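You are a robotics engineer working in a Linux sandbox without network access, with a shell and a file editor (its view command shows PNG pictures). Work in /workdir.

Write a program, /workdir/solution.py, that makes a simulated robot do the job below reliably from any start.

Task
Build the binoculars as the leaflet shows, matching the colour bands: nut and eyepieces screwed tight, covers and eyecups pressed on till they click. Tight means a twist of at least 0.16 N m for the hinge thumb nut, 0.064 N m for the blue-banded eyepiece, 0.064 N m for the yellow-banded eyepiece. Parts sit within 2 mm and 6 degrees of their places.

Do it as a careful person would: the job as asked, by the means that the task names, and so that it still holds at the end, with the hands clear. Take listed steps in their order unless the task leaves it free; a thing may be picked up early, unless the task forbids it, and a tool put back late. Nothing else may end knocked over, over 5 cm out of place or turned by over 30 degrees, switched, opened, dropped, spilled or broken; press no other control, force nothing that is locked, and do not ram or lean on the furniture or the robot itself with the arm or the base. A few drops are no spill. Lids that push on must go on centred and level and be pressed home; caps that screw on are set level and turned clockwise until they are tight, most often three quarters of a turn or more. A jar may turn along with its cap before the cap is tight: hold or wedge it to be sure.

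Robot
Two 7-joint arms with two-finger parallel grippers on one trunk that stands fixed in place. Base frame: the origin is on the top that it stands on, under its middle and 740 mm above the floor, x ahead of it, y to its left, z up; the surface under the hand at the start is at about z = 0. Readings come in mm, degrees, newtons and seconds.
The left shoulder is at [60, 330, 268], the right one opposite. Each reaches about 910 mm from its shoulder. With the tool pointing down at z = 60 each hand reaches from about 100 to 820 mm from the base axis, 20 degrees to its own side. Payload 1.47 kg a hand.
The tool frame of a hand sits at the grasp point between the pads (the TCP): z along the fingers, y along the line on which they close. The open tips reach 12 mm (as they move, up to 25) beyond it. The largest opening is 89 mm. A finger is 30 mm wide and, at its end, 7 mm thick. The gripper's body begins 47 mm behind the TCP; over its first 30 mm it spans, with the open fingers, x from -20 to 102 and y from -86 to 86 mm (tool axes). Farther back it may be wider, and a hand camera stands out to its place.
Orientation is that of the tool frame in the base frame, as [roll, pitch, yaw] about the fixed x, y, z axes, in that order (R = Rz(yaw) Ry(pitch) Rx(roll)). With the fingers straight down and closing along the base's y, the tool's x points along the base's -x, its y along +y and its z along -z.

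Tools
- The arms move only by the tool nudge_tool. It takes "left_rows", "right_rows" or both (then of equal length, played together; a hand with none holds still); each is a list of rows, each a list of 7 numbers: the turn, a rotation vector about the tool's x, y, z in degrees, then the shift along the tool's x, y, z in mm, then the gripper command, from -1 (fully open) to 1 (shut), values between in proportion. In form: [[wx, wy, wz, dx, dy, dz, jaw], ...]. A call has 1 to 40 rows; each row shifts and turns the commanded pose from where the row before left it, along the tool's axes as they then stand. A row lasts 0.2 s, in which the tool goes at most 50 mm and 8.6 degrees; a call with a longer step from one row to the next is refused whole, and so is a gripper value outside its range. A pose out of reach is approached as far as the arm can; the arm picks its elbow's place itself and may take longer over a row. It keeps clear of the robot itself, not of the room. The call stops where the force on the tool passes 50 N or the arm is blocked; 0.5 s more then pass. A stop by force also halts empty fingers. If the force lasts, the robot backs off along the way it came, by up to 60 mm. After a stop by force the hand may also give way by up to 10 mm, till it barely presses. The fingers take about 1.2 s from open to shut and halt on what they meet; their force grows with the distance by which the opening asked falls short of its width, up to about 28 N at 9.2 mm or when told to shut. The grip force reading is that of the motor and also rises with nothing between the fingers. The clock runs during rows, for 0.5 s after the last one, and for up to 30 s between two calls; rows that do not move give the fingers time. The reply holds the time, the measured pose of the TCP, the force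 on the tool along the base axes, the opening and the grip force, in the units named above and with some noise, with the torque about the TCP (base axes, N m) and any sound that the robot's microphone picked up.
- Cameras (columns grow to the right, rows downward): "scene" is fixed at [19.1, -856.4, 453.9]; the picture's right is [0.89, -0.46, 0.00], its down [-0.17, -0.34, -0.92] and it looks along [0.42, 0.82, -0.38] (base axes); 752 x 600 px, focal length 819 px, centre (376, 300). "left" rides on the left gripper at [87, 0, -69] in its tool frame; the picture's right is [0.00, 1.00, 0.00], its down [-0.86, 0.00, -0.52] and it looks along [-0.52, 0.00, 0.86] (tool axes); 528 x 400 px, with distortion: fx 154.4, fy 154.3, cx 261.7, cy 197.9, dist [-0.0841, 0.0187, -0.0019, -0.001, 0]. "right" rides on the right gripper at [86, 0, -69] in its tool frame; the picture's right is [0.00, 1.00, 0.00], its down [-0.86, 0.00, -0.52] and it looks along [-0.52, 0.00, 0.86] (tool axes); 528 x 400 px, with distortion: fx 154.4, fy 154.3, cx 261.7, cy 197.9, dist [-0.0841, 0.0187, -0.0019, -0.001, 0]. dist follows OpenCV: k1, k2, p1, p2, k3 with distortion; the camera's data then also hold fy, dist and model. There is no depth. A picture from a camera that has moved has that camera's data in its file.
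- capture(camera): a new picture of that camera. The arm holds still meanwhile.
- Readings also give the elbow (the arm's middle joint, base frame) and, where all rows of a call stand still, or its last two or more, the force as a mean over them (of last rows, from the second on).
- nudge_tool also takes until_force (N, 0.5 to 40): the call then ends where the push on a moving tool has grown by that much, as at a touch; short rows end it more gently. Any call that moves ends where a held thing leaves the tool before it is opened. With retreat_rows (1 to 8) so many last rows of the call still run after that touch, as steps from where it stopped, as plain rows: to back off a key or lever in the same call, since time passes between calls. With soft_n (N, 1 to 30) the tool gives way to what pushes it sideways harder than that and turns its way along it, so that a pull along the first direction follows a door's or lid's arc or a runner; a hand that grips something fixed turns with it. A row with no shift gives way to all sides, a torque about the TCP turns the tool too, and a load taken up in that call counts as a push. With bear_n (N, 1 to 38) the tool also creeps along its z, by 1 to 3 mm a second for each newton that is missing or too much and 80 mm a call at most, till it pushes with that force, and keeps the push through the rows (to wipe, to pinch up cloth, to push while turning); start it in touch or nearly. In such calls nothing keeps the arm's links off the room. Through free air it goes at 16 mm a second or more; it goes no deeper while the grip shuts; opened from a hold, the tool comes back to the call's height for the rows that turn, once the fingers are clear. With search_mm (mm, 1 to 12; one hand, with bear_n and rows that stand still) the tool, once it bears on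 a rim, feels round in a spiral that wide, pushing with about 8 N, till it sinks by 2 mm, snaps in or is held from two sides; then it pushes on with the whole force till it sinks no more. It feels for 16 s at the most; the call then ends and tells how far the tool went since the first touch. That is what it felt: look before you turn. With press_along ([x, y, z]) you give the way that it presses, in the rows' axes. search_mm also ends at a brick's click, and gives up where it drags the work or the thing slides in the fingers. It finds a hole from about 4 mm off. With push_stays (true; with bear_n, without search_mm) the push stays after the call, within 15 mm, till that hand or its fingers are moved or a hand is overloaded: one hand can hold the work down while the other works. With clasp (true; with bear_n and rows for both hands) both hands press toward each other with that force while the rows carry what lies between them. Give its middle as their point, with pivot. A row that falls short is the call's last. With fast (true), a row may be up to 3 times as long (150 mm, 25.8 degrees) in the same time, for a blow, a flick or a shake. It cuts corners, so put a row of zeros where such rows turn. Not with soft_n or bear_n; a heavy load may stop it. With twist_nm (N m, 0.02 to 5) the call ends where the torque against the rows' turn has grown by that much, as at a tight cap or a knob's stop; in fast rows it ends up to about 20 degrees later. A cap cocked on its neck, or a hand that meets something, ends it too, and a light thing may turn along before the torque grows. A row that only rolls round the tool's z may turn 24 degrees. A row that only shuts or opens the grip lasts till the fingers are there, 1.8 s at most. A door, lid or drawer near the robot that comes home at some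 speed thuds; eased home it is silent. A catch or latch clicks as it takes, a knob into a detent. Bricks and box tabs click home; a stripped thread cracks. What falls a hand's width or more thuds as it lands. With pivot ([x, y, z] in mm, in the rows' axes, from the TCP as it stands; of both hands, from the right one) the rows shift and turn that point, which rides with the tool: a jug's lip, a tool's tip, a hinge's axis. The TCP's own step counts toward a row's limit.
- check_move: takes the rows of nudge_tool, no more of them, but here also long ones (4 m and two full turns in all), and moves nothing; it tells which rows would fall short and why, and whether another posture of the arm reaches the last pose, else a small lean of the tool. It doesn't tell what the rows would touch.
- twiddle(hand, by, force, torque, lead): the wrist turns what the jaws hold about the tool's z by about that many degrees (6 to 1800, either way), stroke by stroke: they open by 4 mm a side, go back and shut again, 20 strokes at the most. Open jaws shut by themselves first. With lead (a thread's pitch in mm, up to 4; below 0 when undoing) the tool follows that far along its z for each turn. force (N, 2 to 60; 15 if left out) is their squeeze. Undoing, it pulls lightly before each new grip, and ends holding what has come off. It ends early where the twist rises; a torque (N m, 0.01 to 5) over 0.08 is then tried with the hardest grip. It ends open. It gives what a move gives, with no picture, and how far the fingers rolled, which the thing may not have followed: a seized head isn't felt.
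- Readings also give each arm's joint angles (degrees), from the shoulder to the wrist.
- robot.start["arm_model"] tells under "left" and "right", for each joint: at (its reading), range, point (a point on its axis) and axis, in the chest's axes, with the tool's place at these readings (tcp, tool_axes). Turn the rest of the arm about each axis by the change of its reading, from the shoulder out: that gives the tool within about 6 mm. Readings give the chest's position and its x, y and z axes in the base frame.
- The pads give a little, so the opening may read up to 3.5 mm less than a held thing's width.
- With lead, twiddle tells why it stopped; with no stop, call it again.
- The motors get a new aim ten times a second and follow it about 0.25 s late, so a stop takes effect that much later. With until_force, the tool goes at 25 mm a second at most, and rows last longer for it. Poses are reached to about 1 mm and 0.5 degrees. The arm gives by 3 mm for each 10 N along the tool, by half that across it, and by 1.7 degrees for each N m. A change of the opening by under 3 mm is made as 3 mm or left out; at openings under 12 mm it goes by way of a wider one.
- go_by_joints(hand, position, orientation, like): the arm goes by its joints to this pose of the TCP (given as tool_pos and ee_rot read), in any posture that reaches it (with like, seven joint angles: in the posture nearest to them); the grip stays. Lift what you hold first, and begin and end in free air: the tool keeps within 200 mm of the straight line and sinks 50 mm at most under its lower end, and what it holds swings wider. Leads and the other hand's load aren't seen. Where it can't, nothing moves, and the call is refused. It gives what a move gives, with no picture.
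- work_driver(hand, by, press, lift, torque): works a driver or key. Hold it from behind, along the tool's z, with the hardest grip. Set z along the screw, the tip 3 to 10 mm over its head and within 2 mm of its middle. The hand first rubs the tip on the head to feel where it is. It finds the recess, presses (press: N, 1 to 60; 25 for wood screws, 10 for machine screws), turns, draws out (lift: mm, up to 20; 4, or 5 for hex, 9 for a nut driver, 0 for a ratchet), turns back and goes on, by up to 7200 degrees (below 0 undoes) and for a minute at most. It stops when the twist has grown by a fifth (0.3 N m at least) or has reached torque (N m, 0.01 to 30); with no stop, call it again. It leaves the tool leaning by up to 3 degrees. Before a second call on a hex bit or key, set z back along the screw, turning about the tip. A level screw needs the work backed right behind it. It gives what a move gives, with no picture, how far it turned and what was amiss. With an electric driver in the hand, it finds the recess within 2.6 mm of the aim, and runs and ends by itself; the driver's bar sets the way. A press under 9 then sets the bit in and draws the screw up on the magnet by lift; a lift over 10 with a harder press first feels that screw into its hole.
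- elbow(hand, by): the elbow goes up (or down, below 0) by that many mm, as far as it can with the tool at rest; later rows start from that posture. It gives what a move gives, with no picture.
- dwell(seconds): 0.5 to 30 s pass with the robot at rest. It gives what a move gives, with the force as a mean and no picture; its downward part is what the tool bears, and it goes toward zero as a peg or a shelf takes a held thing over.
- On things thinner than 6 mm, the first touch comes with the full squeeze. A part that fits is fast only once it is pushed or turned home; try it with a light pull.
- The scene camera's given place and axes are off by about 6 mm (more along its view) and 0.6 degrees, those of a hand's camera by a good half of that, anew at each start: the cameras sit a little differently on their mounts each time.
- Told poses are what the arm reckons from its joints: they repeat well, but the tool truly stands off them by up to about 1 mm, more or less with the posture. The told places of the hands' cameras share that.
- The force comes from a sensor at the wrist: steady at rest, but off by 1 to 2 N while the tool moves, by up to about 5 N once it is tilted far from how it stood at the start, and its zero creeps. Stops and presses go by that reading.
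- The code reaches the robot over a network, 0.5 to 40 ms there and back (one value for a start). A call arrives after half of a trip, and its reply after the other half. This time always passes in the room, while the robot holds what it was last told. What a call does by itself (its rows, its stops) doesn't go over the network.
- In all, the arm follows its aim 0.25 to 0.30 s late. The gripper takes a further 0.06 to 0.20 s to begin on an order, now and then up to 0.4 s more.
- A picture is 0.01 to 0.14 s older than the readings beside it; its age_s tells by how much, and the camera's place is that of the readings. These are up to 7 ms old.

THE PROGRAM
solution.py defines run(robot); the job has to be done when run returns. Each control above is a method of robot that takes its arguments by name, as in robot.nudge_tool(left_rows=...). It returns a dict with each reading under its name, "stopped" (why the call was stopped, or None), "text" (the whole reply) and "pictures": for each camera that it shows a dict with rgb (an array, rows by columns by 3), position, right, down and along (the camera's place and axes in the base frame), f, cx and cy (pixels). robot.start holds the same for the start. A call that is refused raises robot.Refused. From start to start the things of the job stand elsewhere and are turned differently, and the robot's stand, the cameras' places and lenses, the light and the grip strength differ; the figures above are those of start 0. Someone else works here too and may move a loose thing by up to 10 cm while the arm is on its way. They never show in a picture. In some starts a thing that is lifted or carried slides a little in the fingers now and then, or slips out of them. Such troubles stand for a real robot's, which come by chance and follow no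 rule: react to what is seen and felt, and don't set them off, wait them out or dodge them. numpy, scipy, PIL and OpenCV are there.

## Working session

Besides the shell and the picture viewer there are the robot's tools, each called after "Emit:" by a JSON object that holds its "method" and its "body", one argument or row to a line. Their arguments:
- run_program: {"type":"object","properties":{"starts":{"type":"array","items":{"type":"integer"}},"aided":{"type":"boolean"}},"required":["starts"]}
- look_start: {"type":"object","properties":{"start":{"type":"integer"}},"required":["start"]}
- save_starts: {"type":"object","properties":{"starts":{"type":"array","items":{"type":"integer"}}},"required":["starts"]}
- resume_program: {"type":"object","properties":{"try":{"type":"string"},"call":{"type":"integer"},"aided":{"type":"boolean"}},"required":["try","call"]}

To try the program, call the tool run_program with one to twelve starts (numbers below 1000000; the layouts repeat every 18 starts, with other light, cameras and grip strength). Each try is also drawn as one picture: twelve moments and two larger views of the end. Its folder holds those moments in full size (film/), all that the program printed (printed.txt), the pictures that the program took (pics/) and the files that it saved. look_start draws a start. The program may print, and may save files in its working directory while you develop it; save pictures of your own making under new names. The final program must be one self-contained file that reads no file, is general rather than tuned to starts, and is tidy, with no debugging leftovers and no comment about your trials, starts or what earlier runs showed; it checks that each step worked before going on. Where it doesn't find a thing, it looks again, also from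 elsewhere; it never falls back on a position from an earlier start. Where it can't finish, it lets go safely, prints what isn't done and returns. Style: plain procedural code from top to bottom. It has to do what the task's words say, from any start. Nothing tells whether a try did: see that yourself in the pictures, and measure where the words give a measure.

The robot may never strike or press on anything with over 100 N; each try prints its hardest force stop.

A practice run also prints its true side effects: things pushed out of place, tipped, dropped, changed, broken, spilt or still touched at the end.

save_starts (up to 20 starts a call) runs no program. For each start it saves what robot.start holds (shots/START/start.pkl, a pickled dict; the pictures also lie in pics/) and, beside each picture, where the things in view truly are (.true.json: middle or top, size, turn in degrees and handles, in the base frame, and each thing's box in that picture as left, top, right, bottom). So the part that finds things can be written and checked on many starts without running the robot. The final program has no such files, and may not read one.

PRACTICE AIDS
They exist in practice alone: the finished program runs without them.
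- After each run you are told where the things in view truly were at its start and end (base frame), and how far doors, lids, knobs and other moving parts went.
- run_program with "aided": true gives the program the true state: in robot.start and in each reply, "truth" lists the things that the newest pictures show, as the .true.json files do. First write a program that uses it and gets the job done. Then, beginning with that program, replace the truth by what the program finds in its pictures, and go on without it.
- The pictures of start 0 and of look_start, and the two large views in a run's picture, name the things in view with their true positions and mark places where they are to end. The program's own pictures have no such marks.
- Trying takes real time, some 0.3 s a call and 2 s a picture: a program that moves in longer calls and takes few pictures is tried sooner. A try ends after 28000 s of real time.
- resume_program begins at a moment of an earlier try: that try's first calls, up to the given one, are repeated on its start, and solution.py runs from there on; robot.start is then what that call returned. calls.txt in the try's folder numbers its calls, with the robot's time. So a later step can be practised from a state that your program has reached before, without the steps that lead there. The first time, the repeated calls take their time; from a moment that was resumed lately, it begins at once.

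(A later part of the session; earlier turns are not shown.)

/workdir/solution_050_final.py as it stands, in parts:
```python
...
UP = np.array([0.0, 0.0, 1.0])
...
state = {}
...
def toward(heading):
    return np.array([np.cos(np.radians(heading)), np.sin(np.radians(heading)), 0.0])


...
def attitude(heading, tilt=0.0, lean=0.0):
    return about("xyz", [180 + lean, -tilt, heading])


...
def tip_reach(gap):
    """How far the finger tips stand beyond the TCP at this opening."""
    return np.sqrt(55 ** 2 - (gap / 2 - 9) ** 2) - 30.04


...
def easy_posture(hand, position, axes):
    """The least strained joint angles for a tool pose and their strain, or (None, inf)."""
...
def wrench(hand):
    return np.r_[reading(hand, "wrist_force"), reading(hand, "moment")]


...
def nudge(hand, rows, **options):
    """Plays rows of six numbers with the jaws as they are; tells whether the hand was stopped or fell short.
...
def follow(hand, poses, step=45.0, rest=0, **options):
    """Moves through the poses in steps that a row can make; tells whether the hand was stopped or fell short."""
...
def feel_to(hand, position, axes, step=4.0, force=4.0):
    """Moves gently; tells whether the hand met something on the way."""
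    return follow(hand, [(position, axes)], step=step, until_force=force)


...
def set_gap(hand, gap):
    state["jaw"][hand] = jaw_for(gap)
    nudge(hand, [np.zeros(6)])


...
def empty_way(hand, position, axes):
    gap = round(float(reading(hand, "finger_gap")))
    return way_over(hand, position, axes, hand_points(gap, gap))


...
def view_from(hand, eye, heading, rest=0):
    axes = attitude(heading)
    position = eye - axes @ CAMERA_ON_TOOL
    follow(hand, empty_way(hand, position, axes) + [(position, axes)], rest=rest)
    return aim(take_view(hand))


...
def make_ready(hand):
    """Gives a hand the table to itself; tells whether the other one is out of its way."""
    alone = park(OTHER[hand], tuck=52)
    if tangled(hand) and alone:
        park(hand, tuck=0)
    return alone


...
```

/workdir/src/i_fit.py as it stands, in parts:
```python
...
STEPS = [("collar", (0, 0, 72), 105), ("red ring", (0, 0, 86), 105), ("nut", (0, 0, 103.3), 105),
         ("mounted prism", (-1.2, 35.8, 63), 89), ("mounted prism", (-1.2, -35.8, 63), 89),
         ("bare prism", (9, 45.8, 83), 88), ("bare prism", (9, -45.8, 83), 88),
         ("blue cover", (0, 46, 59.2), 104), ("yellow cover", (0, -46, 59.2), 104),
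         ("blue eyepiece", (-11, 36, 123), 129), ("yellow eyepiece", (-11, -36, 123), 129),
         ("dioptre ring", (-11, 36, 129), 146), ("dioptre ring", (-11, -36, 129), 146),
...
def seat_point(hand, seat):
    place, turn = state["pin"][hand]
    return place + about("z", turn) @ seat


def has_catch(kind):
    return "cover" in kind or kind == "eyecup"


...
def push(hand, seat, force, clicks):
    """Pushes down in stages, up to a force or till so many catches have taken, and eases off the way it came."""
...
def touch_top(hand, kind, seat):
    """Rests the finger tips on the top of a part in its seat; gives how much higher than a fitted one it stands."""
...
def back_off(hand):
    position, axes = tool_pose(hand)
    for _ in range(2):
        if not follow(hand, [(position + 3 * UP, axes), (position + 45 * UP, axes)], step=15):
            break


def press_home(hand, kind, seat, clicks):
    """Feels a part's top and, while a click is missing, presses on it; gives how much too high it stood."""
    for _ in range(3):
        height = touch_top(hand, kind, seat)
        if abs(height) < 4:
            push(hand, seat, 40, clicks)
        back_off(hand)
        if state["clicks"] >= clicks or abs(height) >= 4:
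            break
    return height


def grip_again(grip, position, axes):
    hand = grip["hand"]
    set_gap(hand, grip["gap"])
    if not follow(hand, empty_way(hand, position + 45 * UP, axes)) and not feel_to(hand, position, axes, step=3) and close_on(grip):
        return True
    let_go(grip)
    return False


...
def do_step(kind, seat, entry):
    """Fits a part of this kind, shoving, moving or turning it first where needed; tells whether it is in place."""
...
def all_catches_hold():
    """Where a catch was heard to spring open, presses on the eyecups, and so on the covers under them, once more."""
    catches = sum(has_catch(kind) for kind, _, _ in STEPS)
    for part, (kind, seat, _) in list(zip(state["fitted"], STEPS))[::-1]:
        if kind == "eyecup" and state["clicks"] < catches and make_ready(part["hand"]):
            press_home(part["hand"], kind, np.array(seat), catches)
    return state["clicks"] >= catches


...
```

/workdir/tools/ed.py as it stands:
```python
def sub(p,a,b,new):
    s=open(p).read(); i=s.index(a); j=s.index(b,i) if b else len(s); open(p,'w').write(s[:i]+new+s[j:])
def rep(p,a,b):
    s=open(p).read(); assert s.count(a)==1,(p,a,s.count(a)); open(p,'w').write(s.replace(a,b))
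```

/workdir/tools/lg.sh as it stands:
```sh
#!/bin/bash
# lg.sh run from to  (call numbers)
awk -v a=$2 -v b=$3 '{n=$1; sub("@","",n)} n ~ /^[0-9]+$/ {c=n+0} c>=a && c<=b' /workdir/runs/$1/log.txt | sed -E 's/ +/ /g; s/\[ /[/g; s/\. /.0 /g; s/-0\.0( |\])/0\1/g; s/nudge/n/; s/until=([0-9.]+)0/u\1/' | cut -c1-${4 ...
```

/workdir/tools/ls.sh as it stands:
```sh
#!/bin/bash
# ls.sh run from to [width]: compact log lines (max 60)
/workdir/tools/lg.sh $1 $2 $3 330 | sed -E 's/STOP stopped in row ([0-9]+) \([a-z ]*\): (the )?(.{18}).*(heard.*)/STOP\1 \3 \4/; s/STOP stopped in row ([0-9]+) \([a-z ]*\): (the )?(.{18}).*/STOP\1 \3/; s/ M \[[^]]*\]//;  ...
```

View /workdir/runs/052_start540/film.png

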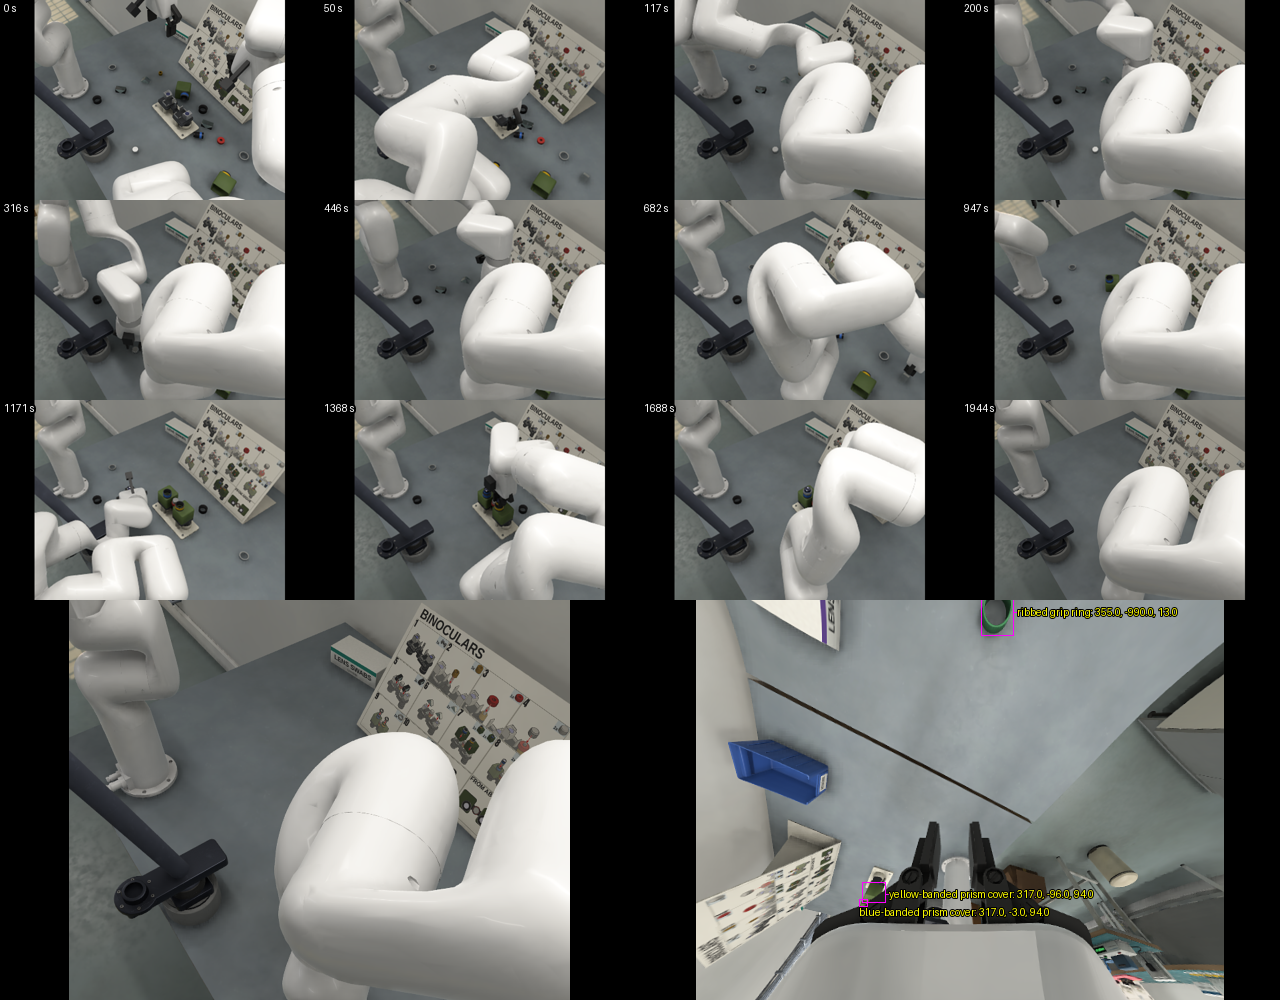

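```bash
cd /workdir && ls -l --time-style=+%H:%M runs/052_start5*/film.png | awk '{printf "%s ",$6}'; echo; grep "heard" runs/036_start323/log.txt | sed -E 's/ +/ /g; s/\.0\b//g; s/STOP.*heard/heard/; s/ q \[[^]]*\]//' | cut -c1-140; grep "truth" runs/036_start323/log.txt | grep -i "cover\|eyepiece" | tail -6 | cut -c1-120; grep "^@.*do_step" runs/049_start527/log.txt | cut -c1-70 | tail -8; ls runs/049_start527/*.pk | tail -12 | tr '\n' ' '; sed -n '/^def nudge/,/^def [a-z_]*(/p;/^def wrench/,/^def [a-z_]*(/p;/^def feel_to/,/^def [a-z_]*(/p' solution.py; grep -n "^THREADS" solution.py
```

```text
00:00 00:00 00:00 00:00 00:00 00:00 00:00 00:00 00:00 00:00 00:00 00:00 
 294 567s l nudge2 [316.2 96.7 100.6] [89.8 -0.1 -0.2] F [-1.4 3.8 17.2] M [0.05, 0.17, -0.21] gap 59.2 heard: snap
 411 789s l nudge19 [315.2 4.7 145.5] [-41. -0.2 0.3] F [-1.1 1.8 3.7] M [0, 0.04, 0.07] gap 46.4 heard: snap
 557 1073s r nudge34 twist=0.05 [305.9 15.1 163.7] [-96.3 -0.2 -0.1] F [-1.1 -0.5 2.9] M [0.08, -0.12, -0.01] gap 23.6 heard: pop
 661 1228s l nudge2 [304.7 85.4 182.9] [-90.3 0.4 0.2] F [-2.2 1.4 16.9] M [0.02, 0.24, 0.03] gap 24 heard: snap
 702 1279s l nudge2 [304.6 13.9 182.6] [-90.1 0.5 0.3] F [-2.3 1.7 25.5] M [0.1, 0.21, 0.01] gap 25.2 heard: snap
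 725 1314s l nudge4 [308.3 102.3 161. ] [-138.9 -0.2 0. ] F [ 0.6 0.1 -0.4] M [-0.05, 0.05, 0.01] gap 45.2 heard: pop
 743 1341s l nudge2 [318.3 3. 131.7] [-41.1 0.7 0. ] F [-2.9 4.8 24.4] M [0.2, 0.19, 0.05] gap 44.4 heard: snap
 753 1356s l nudge9 [305.9 79. 210.5] [-90.6 1.1 0.4] F [ -4.9 -11.4 14.9] M [-0.21, 0.19, 0.1] gap 32 heard: pop, pop
 760 1364s l nudge4 [304.7 14.3 242.2] [-89.9 -0.1 -0.1] F [ 0.6 0.2 -0.3] M [-0.06, 0.07, 0] gap 24 heard: thud
     truth let_go yellow-banded eyepiece [160.0, 160.0, 18.0] -108.0 0 in tool [-0.9  0.3 22.6]
     truth look_at yellow-banded eyepiece [160.0, 160.0, 18.0] -108.0 0 in tool [ -0.2  -0.1 103.4]
     truth take yellow-banded eyepiece [160.0, 160.0, 18.0] -108.0 0 in tool [ 0.2  0.1 60.9]
     truth seat_in_hand yellow-banded eyepiece [160.0, 160.0, 18.0] -108.0 0 in tool [ 1.2 -0.4 28.5]
     truth feel_in yellow-banded eyepiece [305.0, 14.0, 162.0] -106.0 0 in tool [ 0.7 -0.3 28.3]
     truth let_go yellow-banded eyepiece [306.0, 14.0, 129.0] 75.0 1 in tool [ 1.1  0.1 27.9]
@441 828s do_step blue cover [ 0.  46.  59.2] 104 -> True cpu3
@518 955s do_step yellow cover [  0.  -46.   59.2] 104 -> True cpu5
@607 1106s do_step blue eyepiece [-11.  36. 123.] 129 -> True cpu3
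@680 1242s do_step yellow eyepiece [-11. -36. 123.] 129 -> True cpu2
@708 1288s do_step dioptre ring [-11.  36. 129.] 146 -> True cpu1
@737 1330s do_step dioptre ring [-11. -36. 129.] 146 -> True cpu1
@781 1389s do_step eyecup [-11.  36. 141.] 146 -> True cpu1
@821 1443s do_step eyecup [-11. -36. 141.] 146 -> True cpu1
runs/049_start527/state0464.pk runs/049_start527/state0483.pk runs/049_start527/state0518.pk runs/049_start527/state0537.pk runs/049_start527/state0556.pk runs/049_start527/state0607.pk runs/049_start527/state0629.pk runs/049_start527/state0680.pk runs/049_start527/state0708.pk runs/049_start527/state0737.pk runs/049_start527/state0781.pk runs/049_start527/state0821.pk def wrench(hand):
    return np.r_[reading(hand, "wrist_force"), reading(hand, "moment")]


def tool_pose(hand):
def nudge(hand, rows, **options):
    """Plays rows of six numbers with the jaws as they are; tells whether the hand was stopped or fell short.

    Rows start from the commanded pose, which no reading gives, so it is tracked here and drawn toward the measured one.
    """
    position, axes = state["aim"][hand]
    for row in rows:
        position, axes = position + axes @ row[3:], turned(axes, row[:3])
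    reply = command("nudge_tool", **{hand + "_rows": [[*map(float, row), state["jaw"][hand]] for row in rows]}, **options)
    halted = bool(reply["stopped"]) or not arrived(hand, position, axes)
    now, now_axes = tool_pose(hand)
    trust = 0 if halted else 0.75
    state["aim"][hand] = (now + (position - now) * trust * np.exp(-np.linalg.norm(np.array(rows)[:, 3:].sum(0)) / 150),
                          turned(now_axes, trust * spin_between(now_axes, axes)))
    return halted


def follow(hand, poses, step=45.0, rest=0, **options):
def feel_to(hand, position, axes, step=4.0, force=4.0):
    """Moves gently; tells whether the hand met something on the way."""
    return follow(hand, [(position, axes)], step=step, until_force=force)


def rise(hand, by, **options):
373:THREADS = {"nut": (1.2, 7.3, 12, 0.16), "blue eyepiece": (9, 13, 4, 0.064), "yellow eyepiece": (9, 13, 4, 0.064)}
```

```bash
cd /workdir && cp -r src src_050 && python3 - <<'EOF'
import sys; sys.path.insert(0,'tools')
from ed import rep, sub
p='src/i_fit.py'
sub(p,'def press_home(hand, kind, seat, clicks):','def grip_again(','''def press_on(hand, kind, seat, clicks):
    """Feels a part's top and, if it has a catch and a click is missing, presses on it; gives how much too high it stood."""
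    height = touch_top(hand, kind, seat)
    if abs(height) < 4 and has_catch(kind):
        push(hand, seat, 40, clicks)
    back_off(hand)
    return height


def press_home(hand, kind, seat, clicks):
    """Presses on a part, and on the cover under it, till no click is missing; gives how much too high the part stood."""
    covers = [(name, np.array(place)) for name, place, _ in STEPS if "cover" in name and place[1] * seat[1] > 0 and place[2] < seat[2] - 50]
    for _ in range(3):
        height = press_on(hand, kind, seat, clicks)
        if covers and state["clicks"] < clicks and abs(height) < 4:
            press_on(hand, *covers[0], clicks)
        if state["clicks"] >= clicks or abs(height) >= 4:
            break
    return height


''')
rep(p,'presses on the eyecups, and so on the covers under them, once more.','presses on the eyecups and the covers under them once more.')
EOF
cat > tools/x_pop.py <<'EOF'

def provoke(hand, side, top, direction, shut):
    make_ready(hand)
    position = seat_point(hand, [-11, 36 * side, top - 6]) + tip_reach(24) * UP
    axes = attitude(min((90, 270), key=lambda h: easy_posture(hand, position, attitude(h))[1]))
    set_gap(hand, 46); follow(hand, empty_way(hand, position + 30 * UP, axes)); feel_to(hand, position, axes, step=3); set_gap(hand, shut)
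    before = state['clicks']; n = 0
    while n < 12 and state['clicks'] >= before and np.linalg.norm(wrench(hand)[:2]) < 12:
        nudge(hand, [np.r_[0, 0, 0, axes.T @ (0.6 * toward(direction))]]); n += 1
    force = wrench(hand)[:3]
    nudge(hand, [np.r_[0, 0, 0, axes.T @ (-0.6 * n * toward(direction))]]); set_gap(hand, 46); back_off(hand)
    print('provoke', hand, side, top, direction, 'steps', n, force, 'clicks', before, '->', state['clicks'])
    return state['clicks'] < before
def show():
    v = view_from('right', state['body'] + [110, -150, 330], 0) if make_ready('right') else None
    print('   ', [(t['name'][:8], t['centre'], t['tilt']) for t in v['truth'] if any(w in t['name'] for w in ('cover', 'eyecup'))])
_dev_run = run
def run(robot):
    global LAST
    LAST = 11; _dev_run(robot); show()
    for hand, side, direction in (('right', -1, 0), ('right', -1, 90), ('right', -1, 180), ('right', -1, 270), ('left', 1, 0), ('left', 1, 180)):
        if provoke(hand, side, 146, direction, 0):
            seat = np.array([-11, 36 * side, 123.])
            if direction in (0, 180) and side < 0:
                h = touch_top(hand, 'yellow eyepiece', seat); push(hand, seat, 38, 2); back_off(hand)
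                print('   old way: height %.1f clicks' % h, state['clicks'])
            if state['clicks'] < 2:
                h = press_home(hand, 'yellow eyepiece', seat, 2); print('   new way: height %.1f clicks' % h, state['clicks'])
    for kind, seat, entry in STEPS[11:]:
        print(kind, do_step(kind, np.array(seat, float), entry), state['clicks'])
    for hand, side, direction in (('right', -1, 0), ('right', -1, 180), ('left', 1, 0), ('left', 1, 270)):
        if provoke(hand, side, 156, direction, 22):
            print('   all_catches_hold', all_catches_hold(), state['clicks']); show()
    for hand, side, kind in (('right', -1, 'yellow cover'), ('left', 1, 'blue cover'), ('left', -1, 'yellow cover'), ('right', 1, 'blue cover')):
        make_ready(hand); print('full press', hand, kind, '%.1f' % press_on(hand, kind, np.array([0, 46 * side, 59.2]), 9), state['clicks'])
    show()
EOF
sed -n '679,681p' runs/049_start527/calls.txt; ./mk.sh /workdir/runs/049_start527/state0680.pk 11 && cat tools/x_pop.py >> solution.py && python3 -m py_compile solution.py
```

```text
679 1240.9 s nudge_tool
680 1242.2 s nudge_tool
681 1242.6 s check_move
1772 solution.py
```

Emit:
{"method": "resume_program", "body": {
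  "try": "049_start527",
  "call": 680,
  "aided": true
}}

```text
start 527: the program ran to its end; ended at 1924 s after 458 calls; force stops 0; side effects: bn body tipped; picture: runs/053_start527/film.png
truly, at the start (base frame, mm): hinge collar middle [463.0, -106.0, 7.0], turned 105.0 degrees; red hinge ring middle [375.0, -472.0, 5.0], turned -104.0 degrees; mounted prism middle [523.0, 179.0, 10.0], turned -175.0 degrees; bare prism middle [461.0, -31.0, 10.0], turned 21.0 degrees; dioptre ring middle [408.0, 86.0, 5.0], turned -161.0 degrees; mounted prism middle [280.0, -288.0, 10.0], turned -170.0 degrees; bare prism middle [218.0, -143.0, 10.0], turned -13.0 degrees; dioptre ring middle [320.0, -418.0, 5.0], turned -72.0 degrees; hinge thumb nut middle [478.0, -191.0, 7.0], turned 28.0 degrees; blue-banded prism cover middle [299.0, 189.0, 29.0], turned -14.0 degrees; blue-banded eyepiece middle [407.0, -160.0, 12.0], turned -32.0 degrees; rubber eyecup middle [225.0, 23.0, 9.0], turned -92.0 degrees; yellow-banded prism cover middle [231.0, -428.0, 29.0], turned -141.0 degrees; yellow-banded eyepiece middle [454.0, 23.0, 12.0], turned 100.0 degrees; rubber eyecup middle [387.0, -363.0, 9.0], turned 30.0 degrees; binocular body middle [316.0, -100.0, 57.0], turned -90.0 degrees
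truly, at the end (base frame, mm): hinge collar middle [359.0, -343.0, 30.0], turned 173.0 degrees; red hinge ring middle [358.0, -355.0, 30.0], turned -7.0 degrees; dioptre ring middle [307.0, -403.0, 18.0], turned 165.0 degrees; dioptre ring middle [388.0, -402.0, 18.0], turned -8.0 degrees; hinge thumb nut middle [356.0, -366.0, 30.0], turned 173.0 degrees; blue-banded prism cover middle [307.0, -362.0, 30.0], turned -14.0 degrees; blue-banded eyepiece middle [308.0, -397.0, 19.0], turned 166.0 degrees; rubber eyecup middle [303.0, -417.0, 19.0], turned -14.0 degrees; yellow-banded prism cover middle [403.0, -363.0, 30.0], turned -7.0 degrees; yellow-banded eyepiece middle [389.0, -395.0, 19.0], turned 173.0 degrees; rubber eyecup middle [387.0, -416.0, 19.0], turned -7.0 degrees; binocular body middle [362.0, -320.0, 30.0], turned -7.0 degrees; binocular leaflet middle [616.0, -149.0, 133.0], turned -91.0 degrees
    [('blue-ban', [316.0, -54.0, 94.0], 0), ('rubber e', [225.0, 23.0, 9.0], 0), ('yellow-b', [315.0, -146.0, 94.0], 0), ('rubber e', [387.0, -363.0, 9.0], 0)]
provoke right -1 146 0 steps 12 [-5.9 -1.9  4.3] clicks 2 -> 2
provoke right -1 146 90 steps 5 [-0.1 -1.   2.3] clicks 2 -> 1
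   new way: height 1.4 clicks 2
provoke right -1 146 180 steps 12 [ 5.1 -3.  -0.3] clicks 2 -> 2
provoke right -1 146 270 steps 12 [-0.9  4.4  1.5] clicks 2 -> 2
provoke left 1 146 0 steps 12 [-5.5  1.   3.7] clicks 2 -> 2
provoke left 1 146 180 steps 12 [ 5.3  0.4 -0.8] clicks 2 -> 2
dioptre ring True 2
dioptre ring True 2
eyecup True 3
eyecup True 4
provoke right -1 156 0 steps 12 [-5.8 -0.2  4.1] clicks 4 -> 4
provoke right -1 156 180 steps 12 [ 4.5 -0.1  0.4] clicks 4 -> 4
provoke left 1 156 0 steps 12 [-5.3  1.4  3.8] clicks 4 -> 4
provoke left 1 156 270 steps 11 [-0.3  1.3  2. ] clicks 4 -> 3
   all_catches_hold False 3
    [('blue-ban', [272.0, -238.0, 145.0], 29), ('rubber e', [253.0, -247.0, 198.0], 29), ('yellow-b', [356.0, -243.0, 186.0], 27), ('rubber e', [322.0, -249.0, 230.0], 27)]
full press right yellow cover -5.7 3
full press left blue cover -6.6 3
full press left yellow cover -6.9 3
full press right blue cover -6.6 3
    [('blue-ban', [307.0, -362.0, 30.0], 90), ('rubber e', [303.0, -417.0, 19.0], 90), ('yellow-b', [403.0, -363.0, 30.0], 90), ('rubber e', [387.0, -416.0, 19.0], 90)]
```

```bash
cd /workdir && cp solution_050_final.py solution.py; d=$(ls -d runs/053*); cat $d/printed.txt | cut -c1-230
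```

```text
    [('blue-ban', [316.0, -54.0, 94.0], 0), ('rubber e', [225.0, 23.0, 9.0], 0), ('yellow-b', [315.0, -146.0, 94.0], 0), ('rubber e', [387.0, -363.0, 9.0], 0)]
provoke right -1 146 0 steps 12 [-5.9 -1.9  4.3] clicks 2 -> 2
provoke right -1 146 90 steps 5 [-0.1 -1.   2.3] clicks 2 -> 1
   new way: height 1.4 clicks 2
provoke right -1 146 180 steps 12 [ 5.1 -3.  -0.3] clicks 2 -> 2
provoke right -1 146 270 steps 12 [-0.9  4.4  1.5] clicks 2 -> 2
provoke left 1 146 0 steps 12 [-5.5  1.   3.7] clicks 2 -> 2
provoke left 1 146 180 steps 12 [ 5.3  0.4 -0.8] clicks 2 -> 2
dioptre ring True 2
dioptre ring True 2
eyecup True 3
eyecup True 4
provoke right -1 156 0 steps 12 [-5.8 -0.2  4.1] clicks 4 -> 4
provoke right -1 156 180 steps 12 [ 4.5 -0.1  0.4] clicks 4 -> 4
provoke left 1 156 0 steps 12 [-5.3  1.4  3.8] clicks 4 -> 4
provoke left 1 156 270 steps 11 [-0.3  1.3  2. ] clicks 4 -> 3
   all_catches_hold False 3
    [('blue-ban', [272.0, -238.0, 145.0], 29), ('rubber e', [253.0, -247.0, 198.0], 29), ('yellow-b', [356.0, -243.0, 186.0], 27), ('rubber e', [322.0, -249.0, 230.0], 27)]
full press right yellow cover -5.7 3
full press left blue cover -6.6 3
full press left yellow cover -6.9 3
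full press right blue cover -6.6 3
    [('blue-ban', [307.0, -362.0, 30.0], 90), ('rubber e', [303.0, -417.0, 19.0], 90), ('yellow-b', [403.0, -363.0, 30.0], 90), ('rubber e', [387.0, -416.0, 19.0], 90)]
```

```bash
cd /workdir; cmp solution.py solution_050_final.py && echo "verified final in place"
grep "heard" runs/053_start527/log.txt | sed -E 's/ +/ /g; s/\.0\b//g; s/STOP.*heard/heard/; s/ q \[[^]]*\]//; s/ M \[[^]]*\]//' | cut -c1-110; n=$(grep "heard: pop" runs/053_start527/log.txt | sed -n 2p | awk '{print $1}'); tools/ls.sh 053_start527 $((n+22)) $((n+62)) 120 48
```

```text
verified final in place
 716 1299s r nudge1 [ 305.6 -131.4 166.7] [-89.8 0.2 0.2] F [-0.1 -1. 2.3] gap 24.1 heard: pop
 733 1322s r nudge2 [ 317. -145.2 131.6] [-41. -0. 0.3] F [ 0.7 -2.6 8.7] gap 45.9 heard: snap
 913 1555s l nudge2 [306.4 -64.4 183.6] [-90.2 0.3 -0.1] F [-3.3 3.7 21. ] gap 24.9 heard: pop
 914 1556s l nudge2 [306.4 -64.4 183.6] [-90.2 0.4 -0.1] F [-3.2 2.8 22.5] gap 24.9 heard: snap
 916 1557s l nudge2 [306.2 -64.1 182.4] [-90.2 0.6 -0.1] F [-4.4 1.9 28.7] gap 25.2 heard: snap
 956 1614s r nudge2 [ 305.6 -135.8 182.7] [-90.2 -0.1 0.2] F [-2.9 -1.7 18.4] gap 24.1 heard: snap
 1038 1720s l nudge1 [306.2 -70.7 176.7] [-90.1 -0.2 0.2] F [-0.3 1.3 2. ] gap 34.7 heard: pop
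 1104 1836s r nudge1 [ 337.9 -249.2 262.2] [ 0.2 -0. 0.2] F [-0.4 -0.2 0. ] gap 44.8 heard: thud
 936 1588s r n3 [387.1 -363.4 42.9] [29.9 -0.3 -0.3] F [-0.2 -0.4 -0.3] gap 27.7 
 937 1593s r n21 [304.4 -136.1 188.5] [-89.8 0 0 ] F [-0.2 0.1 -0.1] gap 34.7 q [-32 -60 58 147 48 81 86] 
 truth feel_in rubber eyecup [304, -136, 171] -89 0 in tool [-0.1 0.4 17.5]
 939 1594s r n3 u4 [305 -135.4 177.7] [-89.8 0 0 ] F [-0.2 -0.2 0 ] gap 34.7 
 940 1597s r n13 u2.5 [304.9 -135.7 167.8] [-89.8 0 0 ] F [-0.2 -0.4 0.6] gap 34.7 STOP12 force on the tool 
@940 1597s feel_in [305 -135.5 169.1] [-90.1 0 0 ] 5.00 -> True
 941 1598s r n2 [305.3 -135.5 167.7] [-89.8 -0.1 0 ] F [-1.6 -0.8 5.1] gap 34.7 
 942 1599s r n2 [305.1 -135.5 167.6] [-89.8 -0.1 0.2] F [-0.6 -0.7 6.7] gap 34.7 
 943 1600s r n2 [305.2 -135.4 167.7] [-89.8 -0.1 0 ] F [-1.1 -0.8 3.1] gap 34.7 
@943 1600s push right [-11 -36 141.] 5 4 -> None
 truth let_go rubber eyecup [305, -136, 150] -89 0 in tool [0.6 0.2 17.7]
 945 1601s r n1 [305.2 -135.4 166.5] [-89.8 -0.1 0 ] F [-0.1 -0.1 0.2] gap 46.5 
 946 1603s r n5 [305.1 -135.7 222.3] [-89.8 -0.1 0.1] F [0.1 -0.3 -0.1] gap 46.5 
 947 1604s r n1 [305.2 -135.8 222.1] [-89.8 -0.1 0.1] F [0 -0.2 -0.2] gap 23.5 
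 949 1605s r n3 [304.8 -136 207.7] [-90.3 -0.1 0.1] F [0.1 -0.2 0.3] gap 23.5 
 950 1607s r n7 u4 [304.9 -135.7 188.7] [-90.3 -0.1 0 ] F [-0.2 0 0.2] gap 23.5 
 951 1609s r n12 u2.5 [304.8 -135.9 184.2] [-90.3 -0.1 0 ] F [0.1 -0.2 0.4] gap 23.5 STOP8 force on the tool 
@951 1609s touch_top right eyecup [-11 -36 141.] -> 0.52
 952 1610s r n2 [305.4 -135.8 183.7] [-90.3 -0.1 0.2] F [-0.7 -0.2 4.9] gap 23.5 
 953 1611s r n2 [305.7 -135.6 183.9] [-90.3 -0.1 0.2] F [-0.5 -0.7 9.1] gap 23.5 
 954 1612s r n2 [306.1 -135.5 183.9] [-90.3 -0.1 0.2] F [-1.6 -1.5 13.5] gap 23.5 
 955 1613s r n2 [306.4 -135.8 183.8] [-90.2 -0.2 0.3] F [-2.5 -0.3 17.3] gap 24.1 
 956 1614s r n2 [305.6 -135.8 182.7] [-90.2 -0.1 0.2] F [-2.9 -1.7 18.4] gap 24.1 heard: snap
 957 1616s r n5 [305 -136.1 182.7] [-90.3 -0.1 0.2] F [0.8 0.3 2.5] gap 23.5 
@957 1616s push right [-11 -36 141.] 40 4 -> None
 958 1617s r n4 [305.2 -136.5 227 ] [-90.3 -0.1 0.1] F [-0.2 -0.3 0 ] gap 23.5 
@958 1617s press_home right eyecup [-11 -36 141.] 4 -> 0.52
@958 1617s fit_held [-11 -36 141.] 146 -> True
@958 1617s do_step eyecup [-11 -36 141.] 146 -> True
 960 1623s r n25 [297.7 -737.2 330.3] [-59.7 0 -0.3] F [0.2 -0.1 0 ] gap 23.5 q [-81 -2 21 102 0 80 0] 
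 961 1624s r n1 [297.8 -737.1 330.3] [-59.7 0 -0.3] F [-0.1 -0.3 0 ] gap 45.6 
 962 1630s r n25 [303.1 -135.6 203.9] [-90 -0.2 0.1] F [-0.1 -0.2 0 ] gap 45.6 q [-29 -58 54 146 44 80 89] 
 963 1632s r n10 u4 [305.8 -135 175.5] [-89.9 -0.2 0.1] F [-0.2 -0.2 0.3] gap 45.6 
 964 1633s r n1 [305.7 -135.1 175.5] [-89.9 -0.2 0 ] F [-1.2 -0.2 0.3] gap 34.7 
 965 1634s r n1 [305.7 -135.1 175.5] [-89.9 -0.2 0 ] F [-1.1 -0.4 -0.1] gap 34.7 
 966 1635s r n1 [306.5 -135.4 175.5] [-89.8 -0.3 -0.1] F [-2 0.4 0.9] gap 34.7 
 967 1636s r n1 [307.3 -135.5 175.7] [-89.8 -0.1 -0.2] F [-1.9 0.9 0.1] gap 34.7 
 968 1636s r n1 [307.7 -135.3 175.7] [-89.8 0.1 -0.3] F [-2.4 -0.7 0.9] gap 34.7 
 969 1637s r n1 [308 -135.6 176 ] [-89.8 0 -0.4] F [-3.3 0.5 1.2] gap 34.7 
 970 1638s r n1 [308.1 -135.6 176 ] [-89.8 0 -0.5] F [-2.9 0.3 1.2] gap 34.7 
 971 1638s r n1 [308.5 -135.6 176.1] [-89.8 0 -0.6] F [-3.7 0.9 1.1] gap 34.7 
 972 1639s r n1 [309.6 -135.4 176.1] [-89.9 0 -0.9] F [-5.1 0.5 2.1] gap 34.7 
 973 1640s r n1 [309.7 -135.4 176.1] [-89.9 0 -0.9] F [-4.9 0.5 2.2] gap 34.7 
 974 1641s r n1 [310.4 -135.3 176.2] [-89.9 0.1 -1 ] F [-5.8 -0.2 4.2] gap 34.7 
 975 1641s r n1 [311.3 -135.1 176.5] [-89.8 0.1 -1 ] F [-6.1 -0.3 4.2] gap 34.7 
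```

```bash
cd /workdir && cmp solution.py solution_050_final.py && echo same && wc -l solution.py && ls runs | tail -8 && diff -r src src_050
```

```text
same
1675 solution.py
052_start545
052_start546
052_start547
052_start548
052_start549
052_start550
052_start552
053_start527
diff -r src/i_fit.py src_050/i_fit.py
129,137d128
< def press_on(hand, kind, seat, clicks):
<     """Feels a part's top and, if it has a catch and a click is missing, presses on it; gives how much too high it stood."""
<     height = touch_top(hand, kind, seat)
<     if abs(height) < 4 and has_catch(kind):
<         push(hand, seat, 40, clicks)
<     back_off(hand)
<     return height
< 
< 
139,140c130
<     """Presses on a part, and on the cover under it, till no click is missing; gives how much too high the part stood."""
<     covers = [(name, np.array(place)) for name, place, _ in STEPS if "cover" in name and place[1] * seat[1] > 0 and place[2] < seat[2] - 50]
---
>     """Feels a part's top and, while a click is missing, presses on it; gives how much too high it stood."""
142,144c132,135
<         height = press_on(hand, kind, seat, clicks)
<         if covers and state["clicks"] < clicks and abs(height) < 4:
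<             press_on(hand, *covers[0], clicks)
---
>         height = touch_top(hand, kind, seat)
>         if abs(height) < 4:
>             push(hand, seat, 40, clicks)
>         back_off(hand)
247c238
<     """Where a catch was heard to spring open, presses on the eyecups and the covers under them once more."""
---
>     """Where a catch was heard to spring open, presses on the eyecups, and so on the covers under them, once more."""
```

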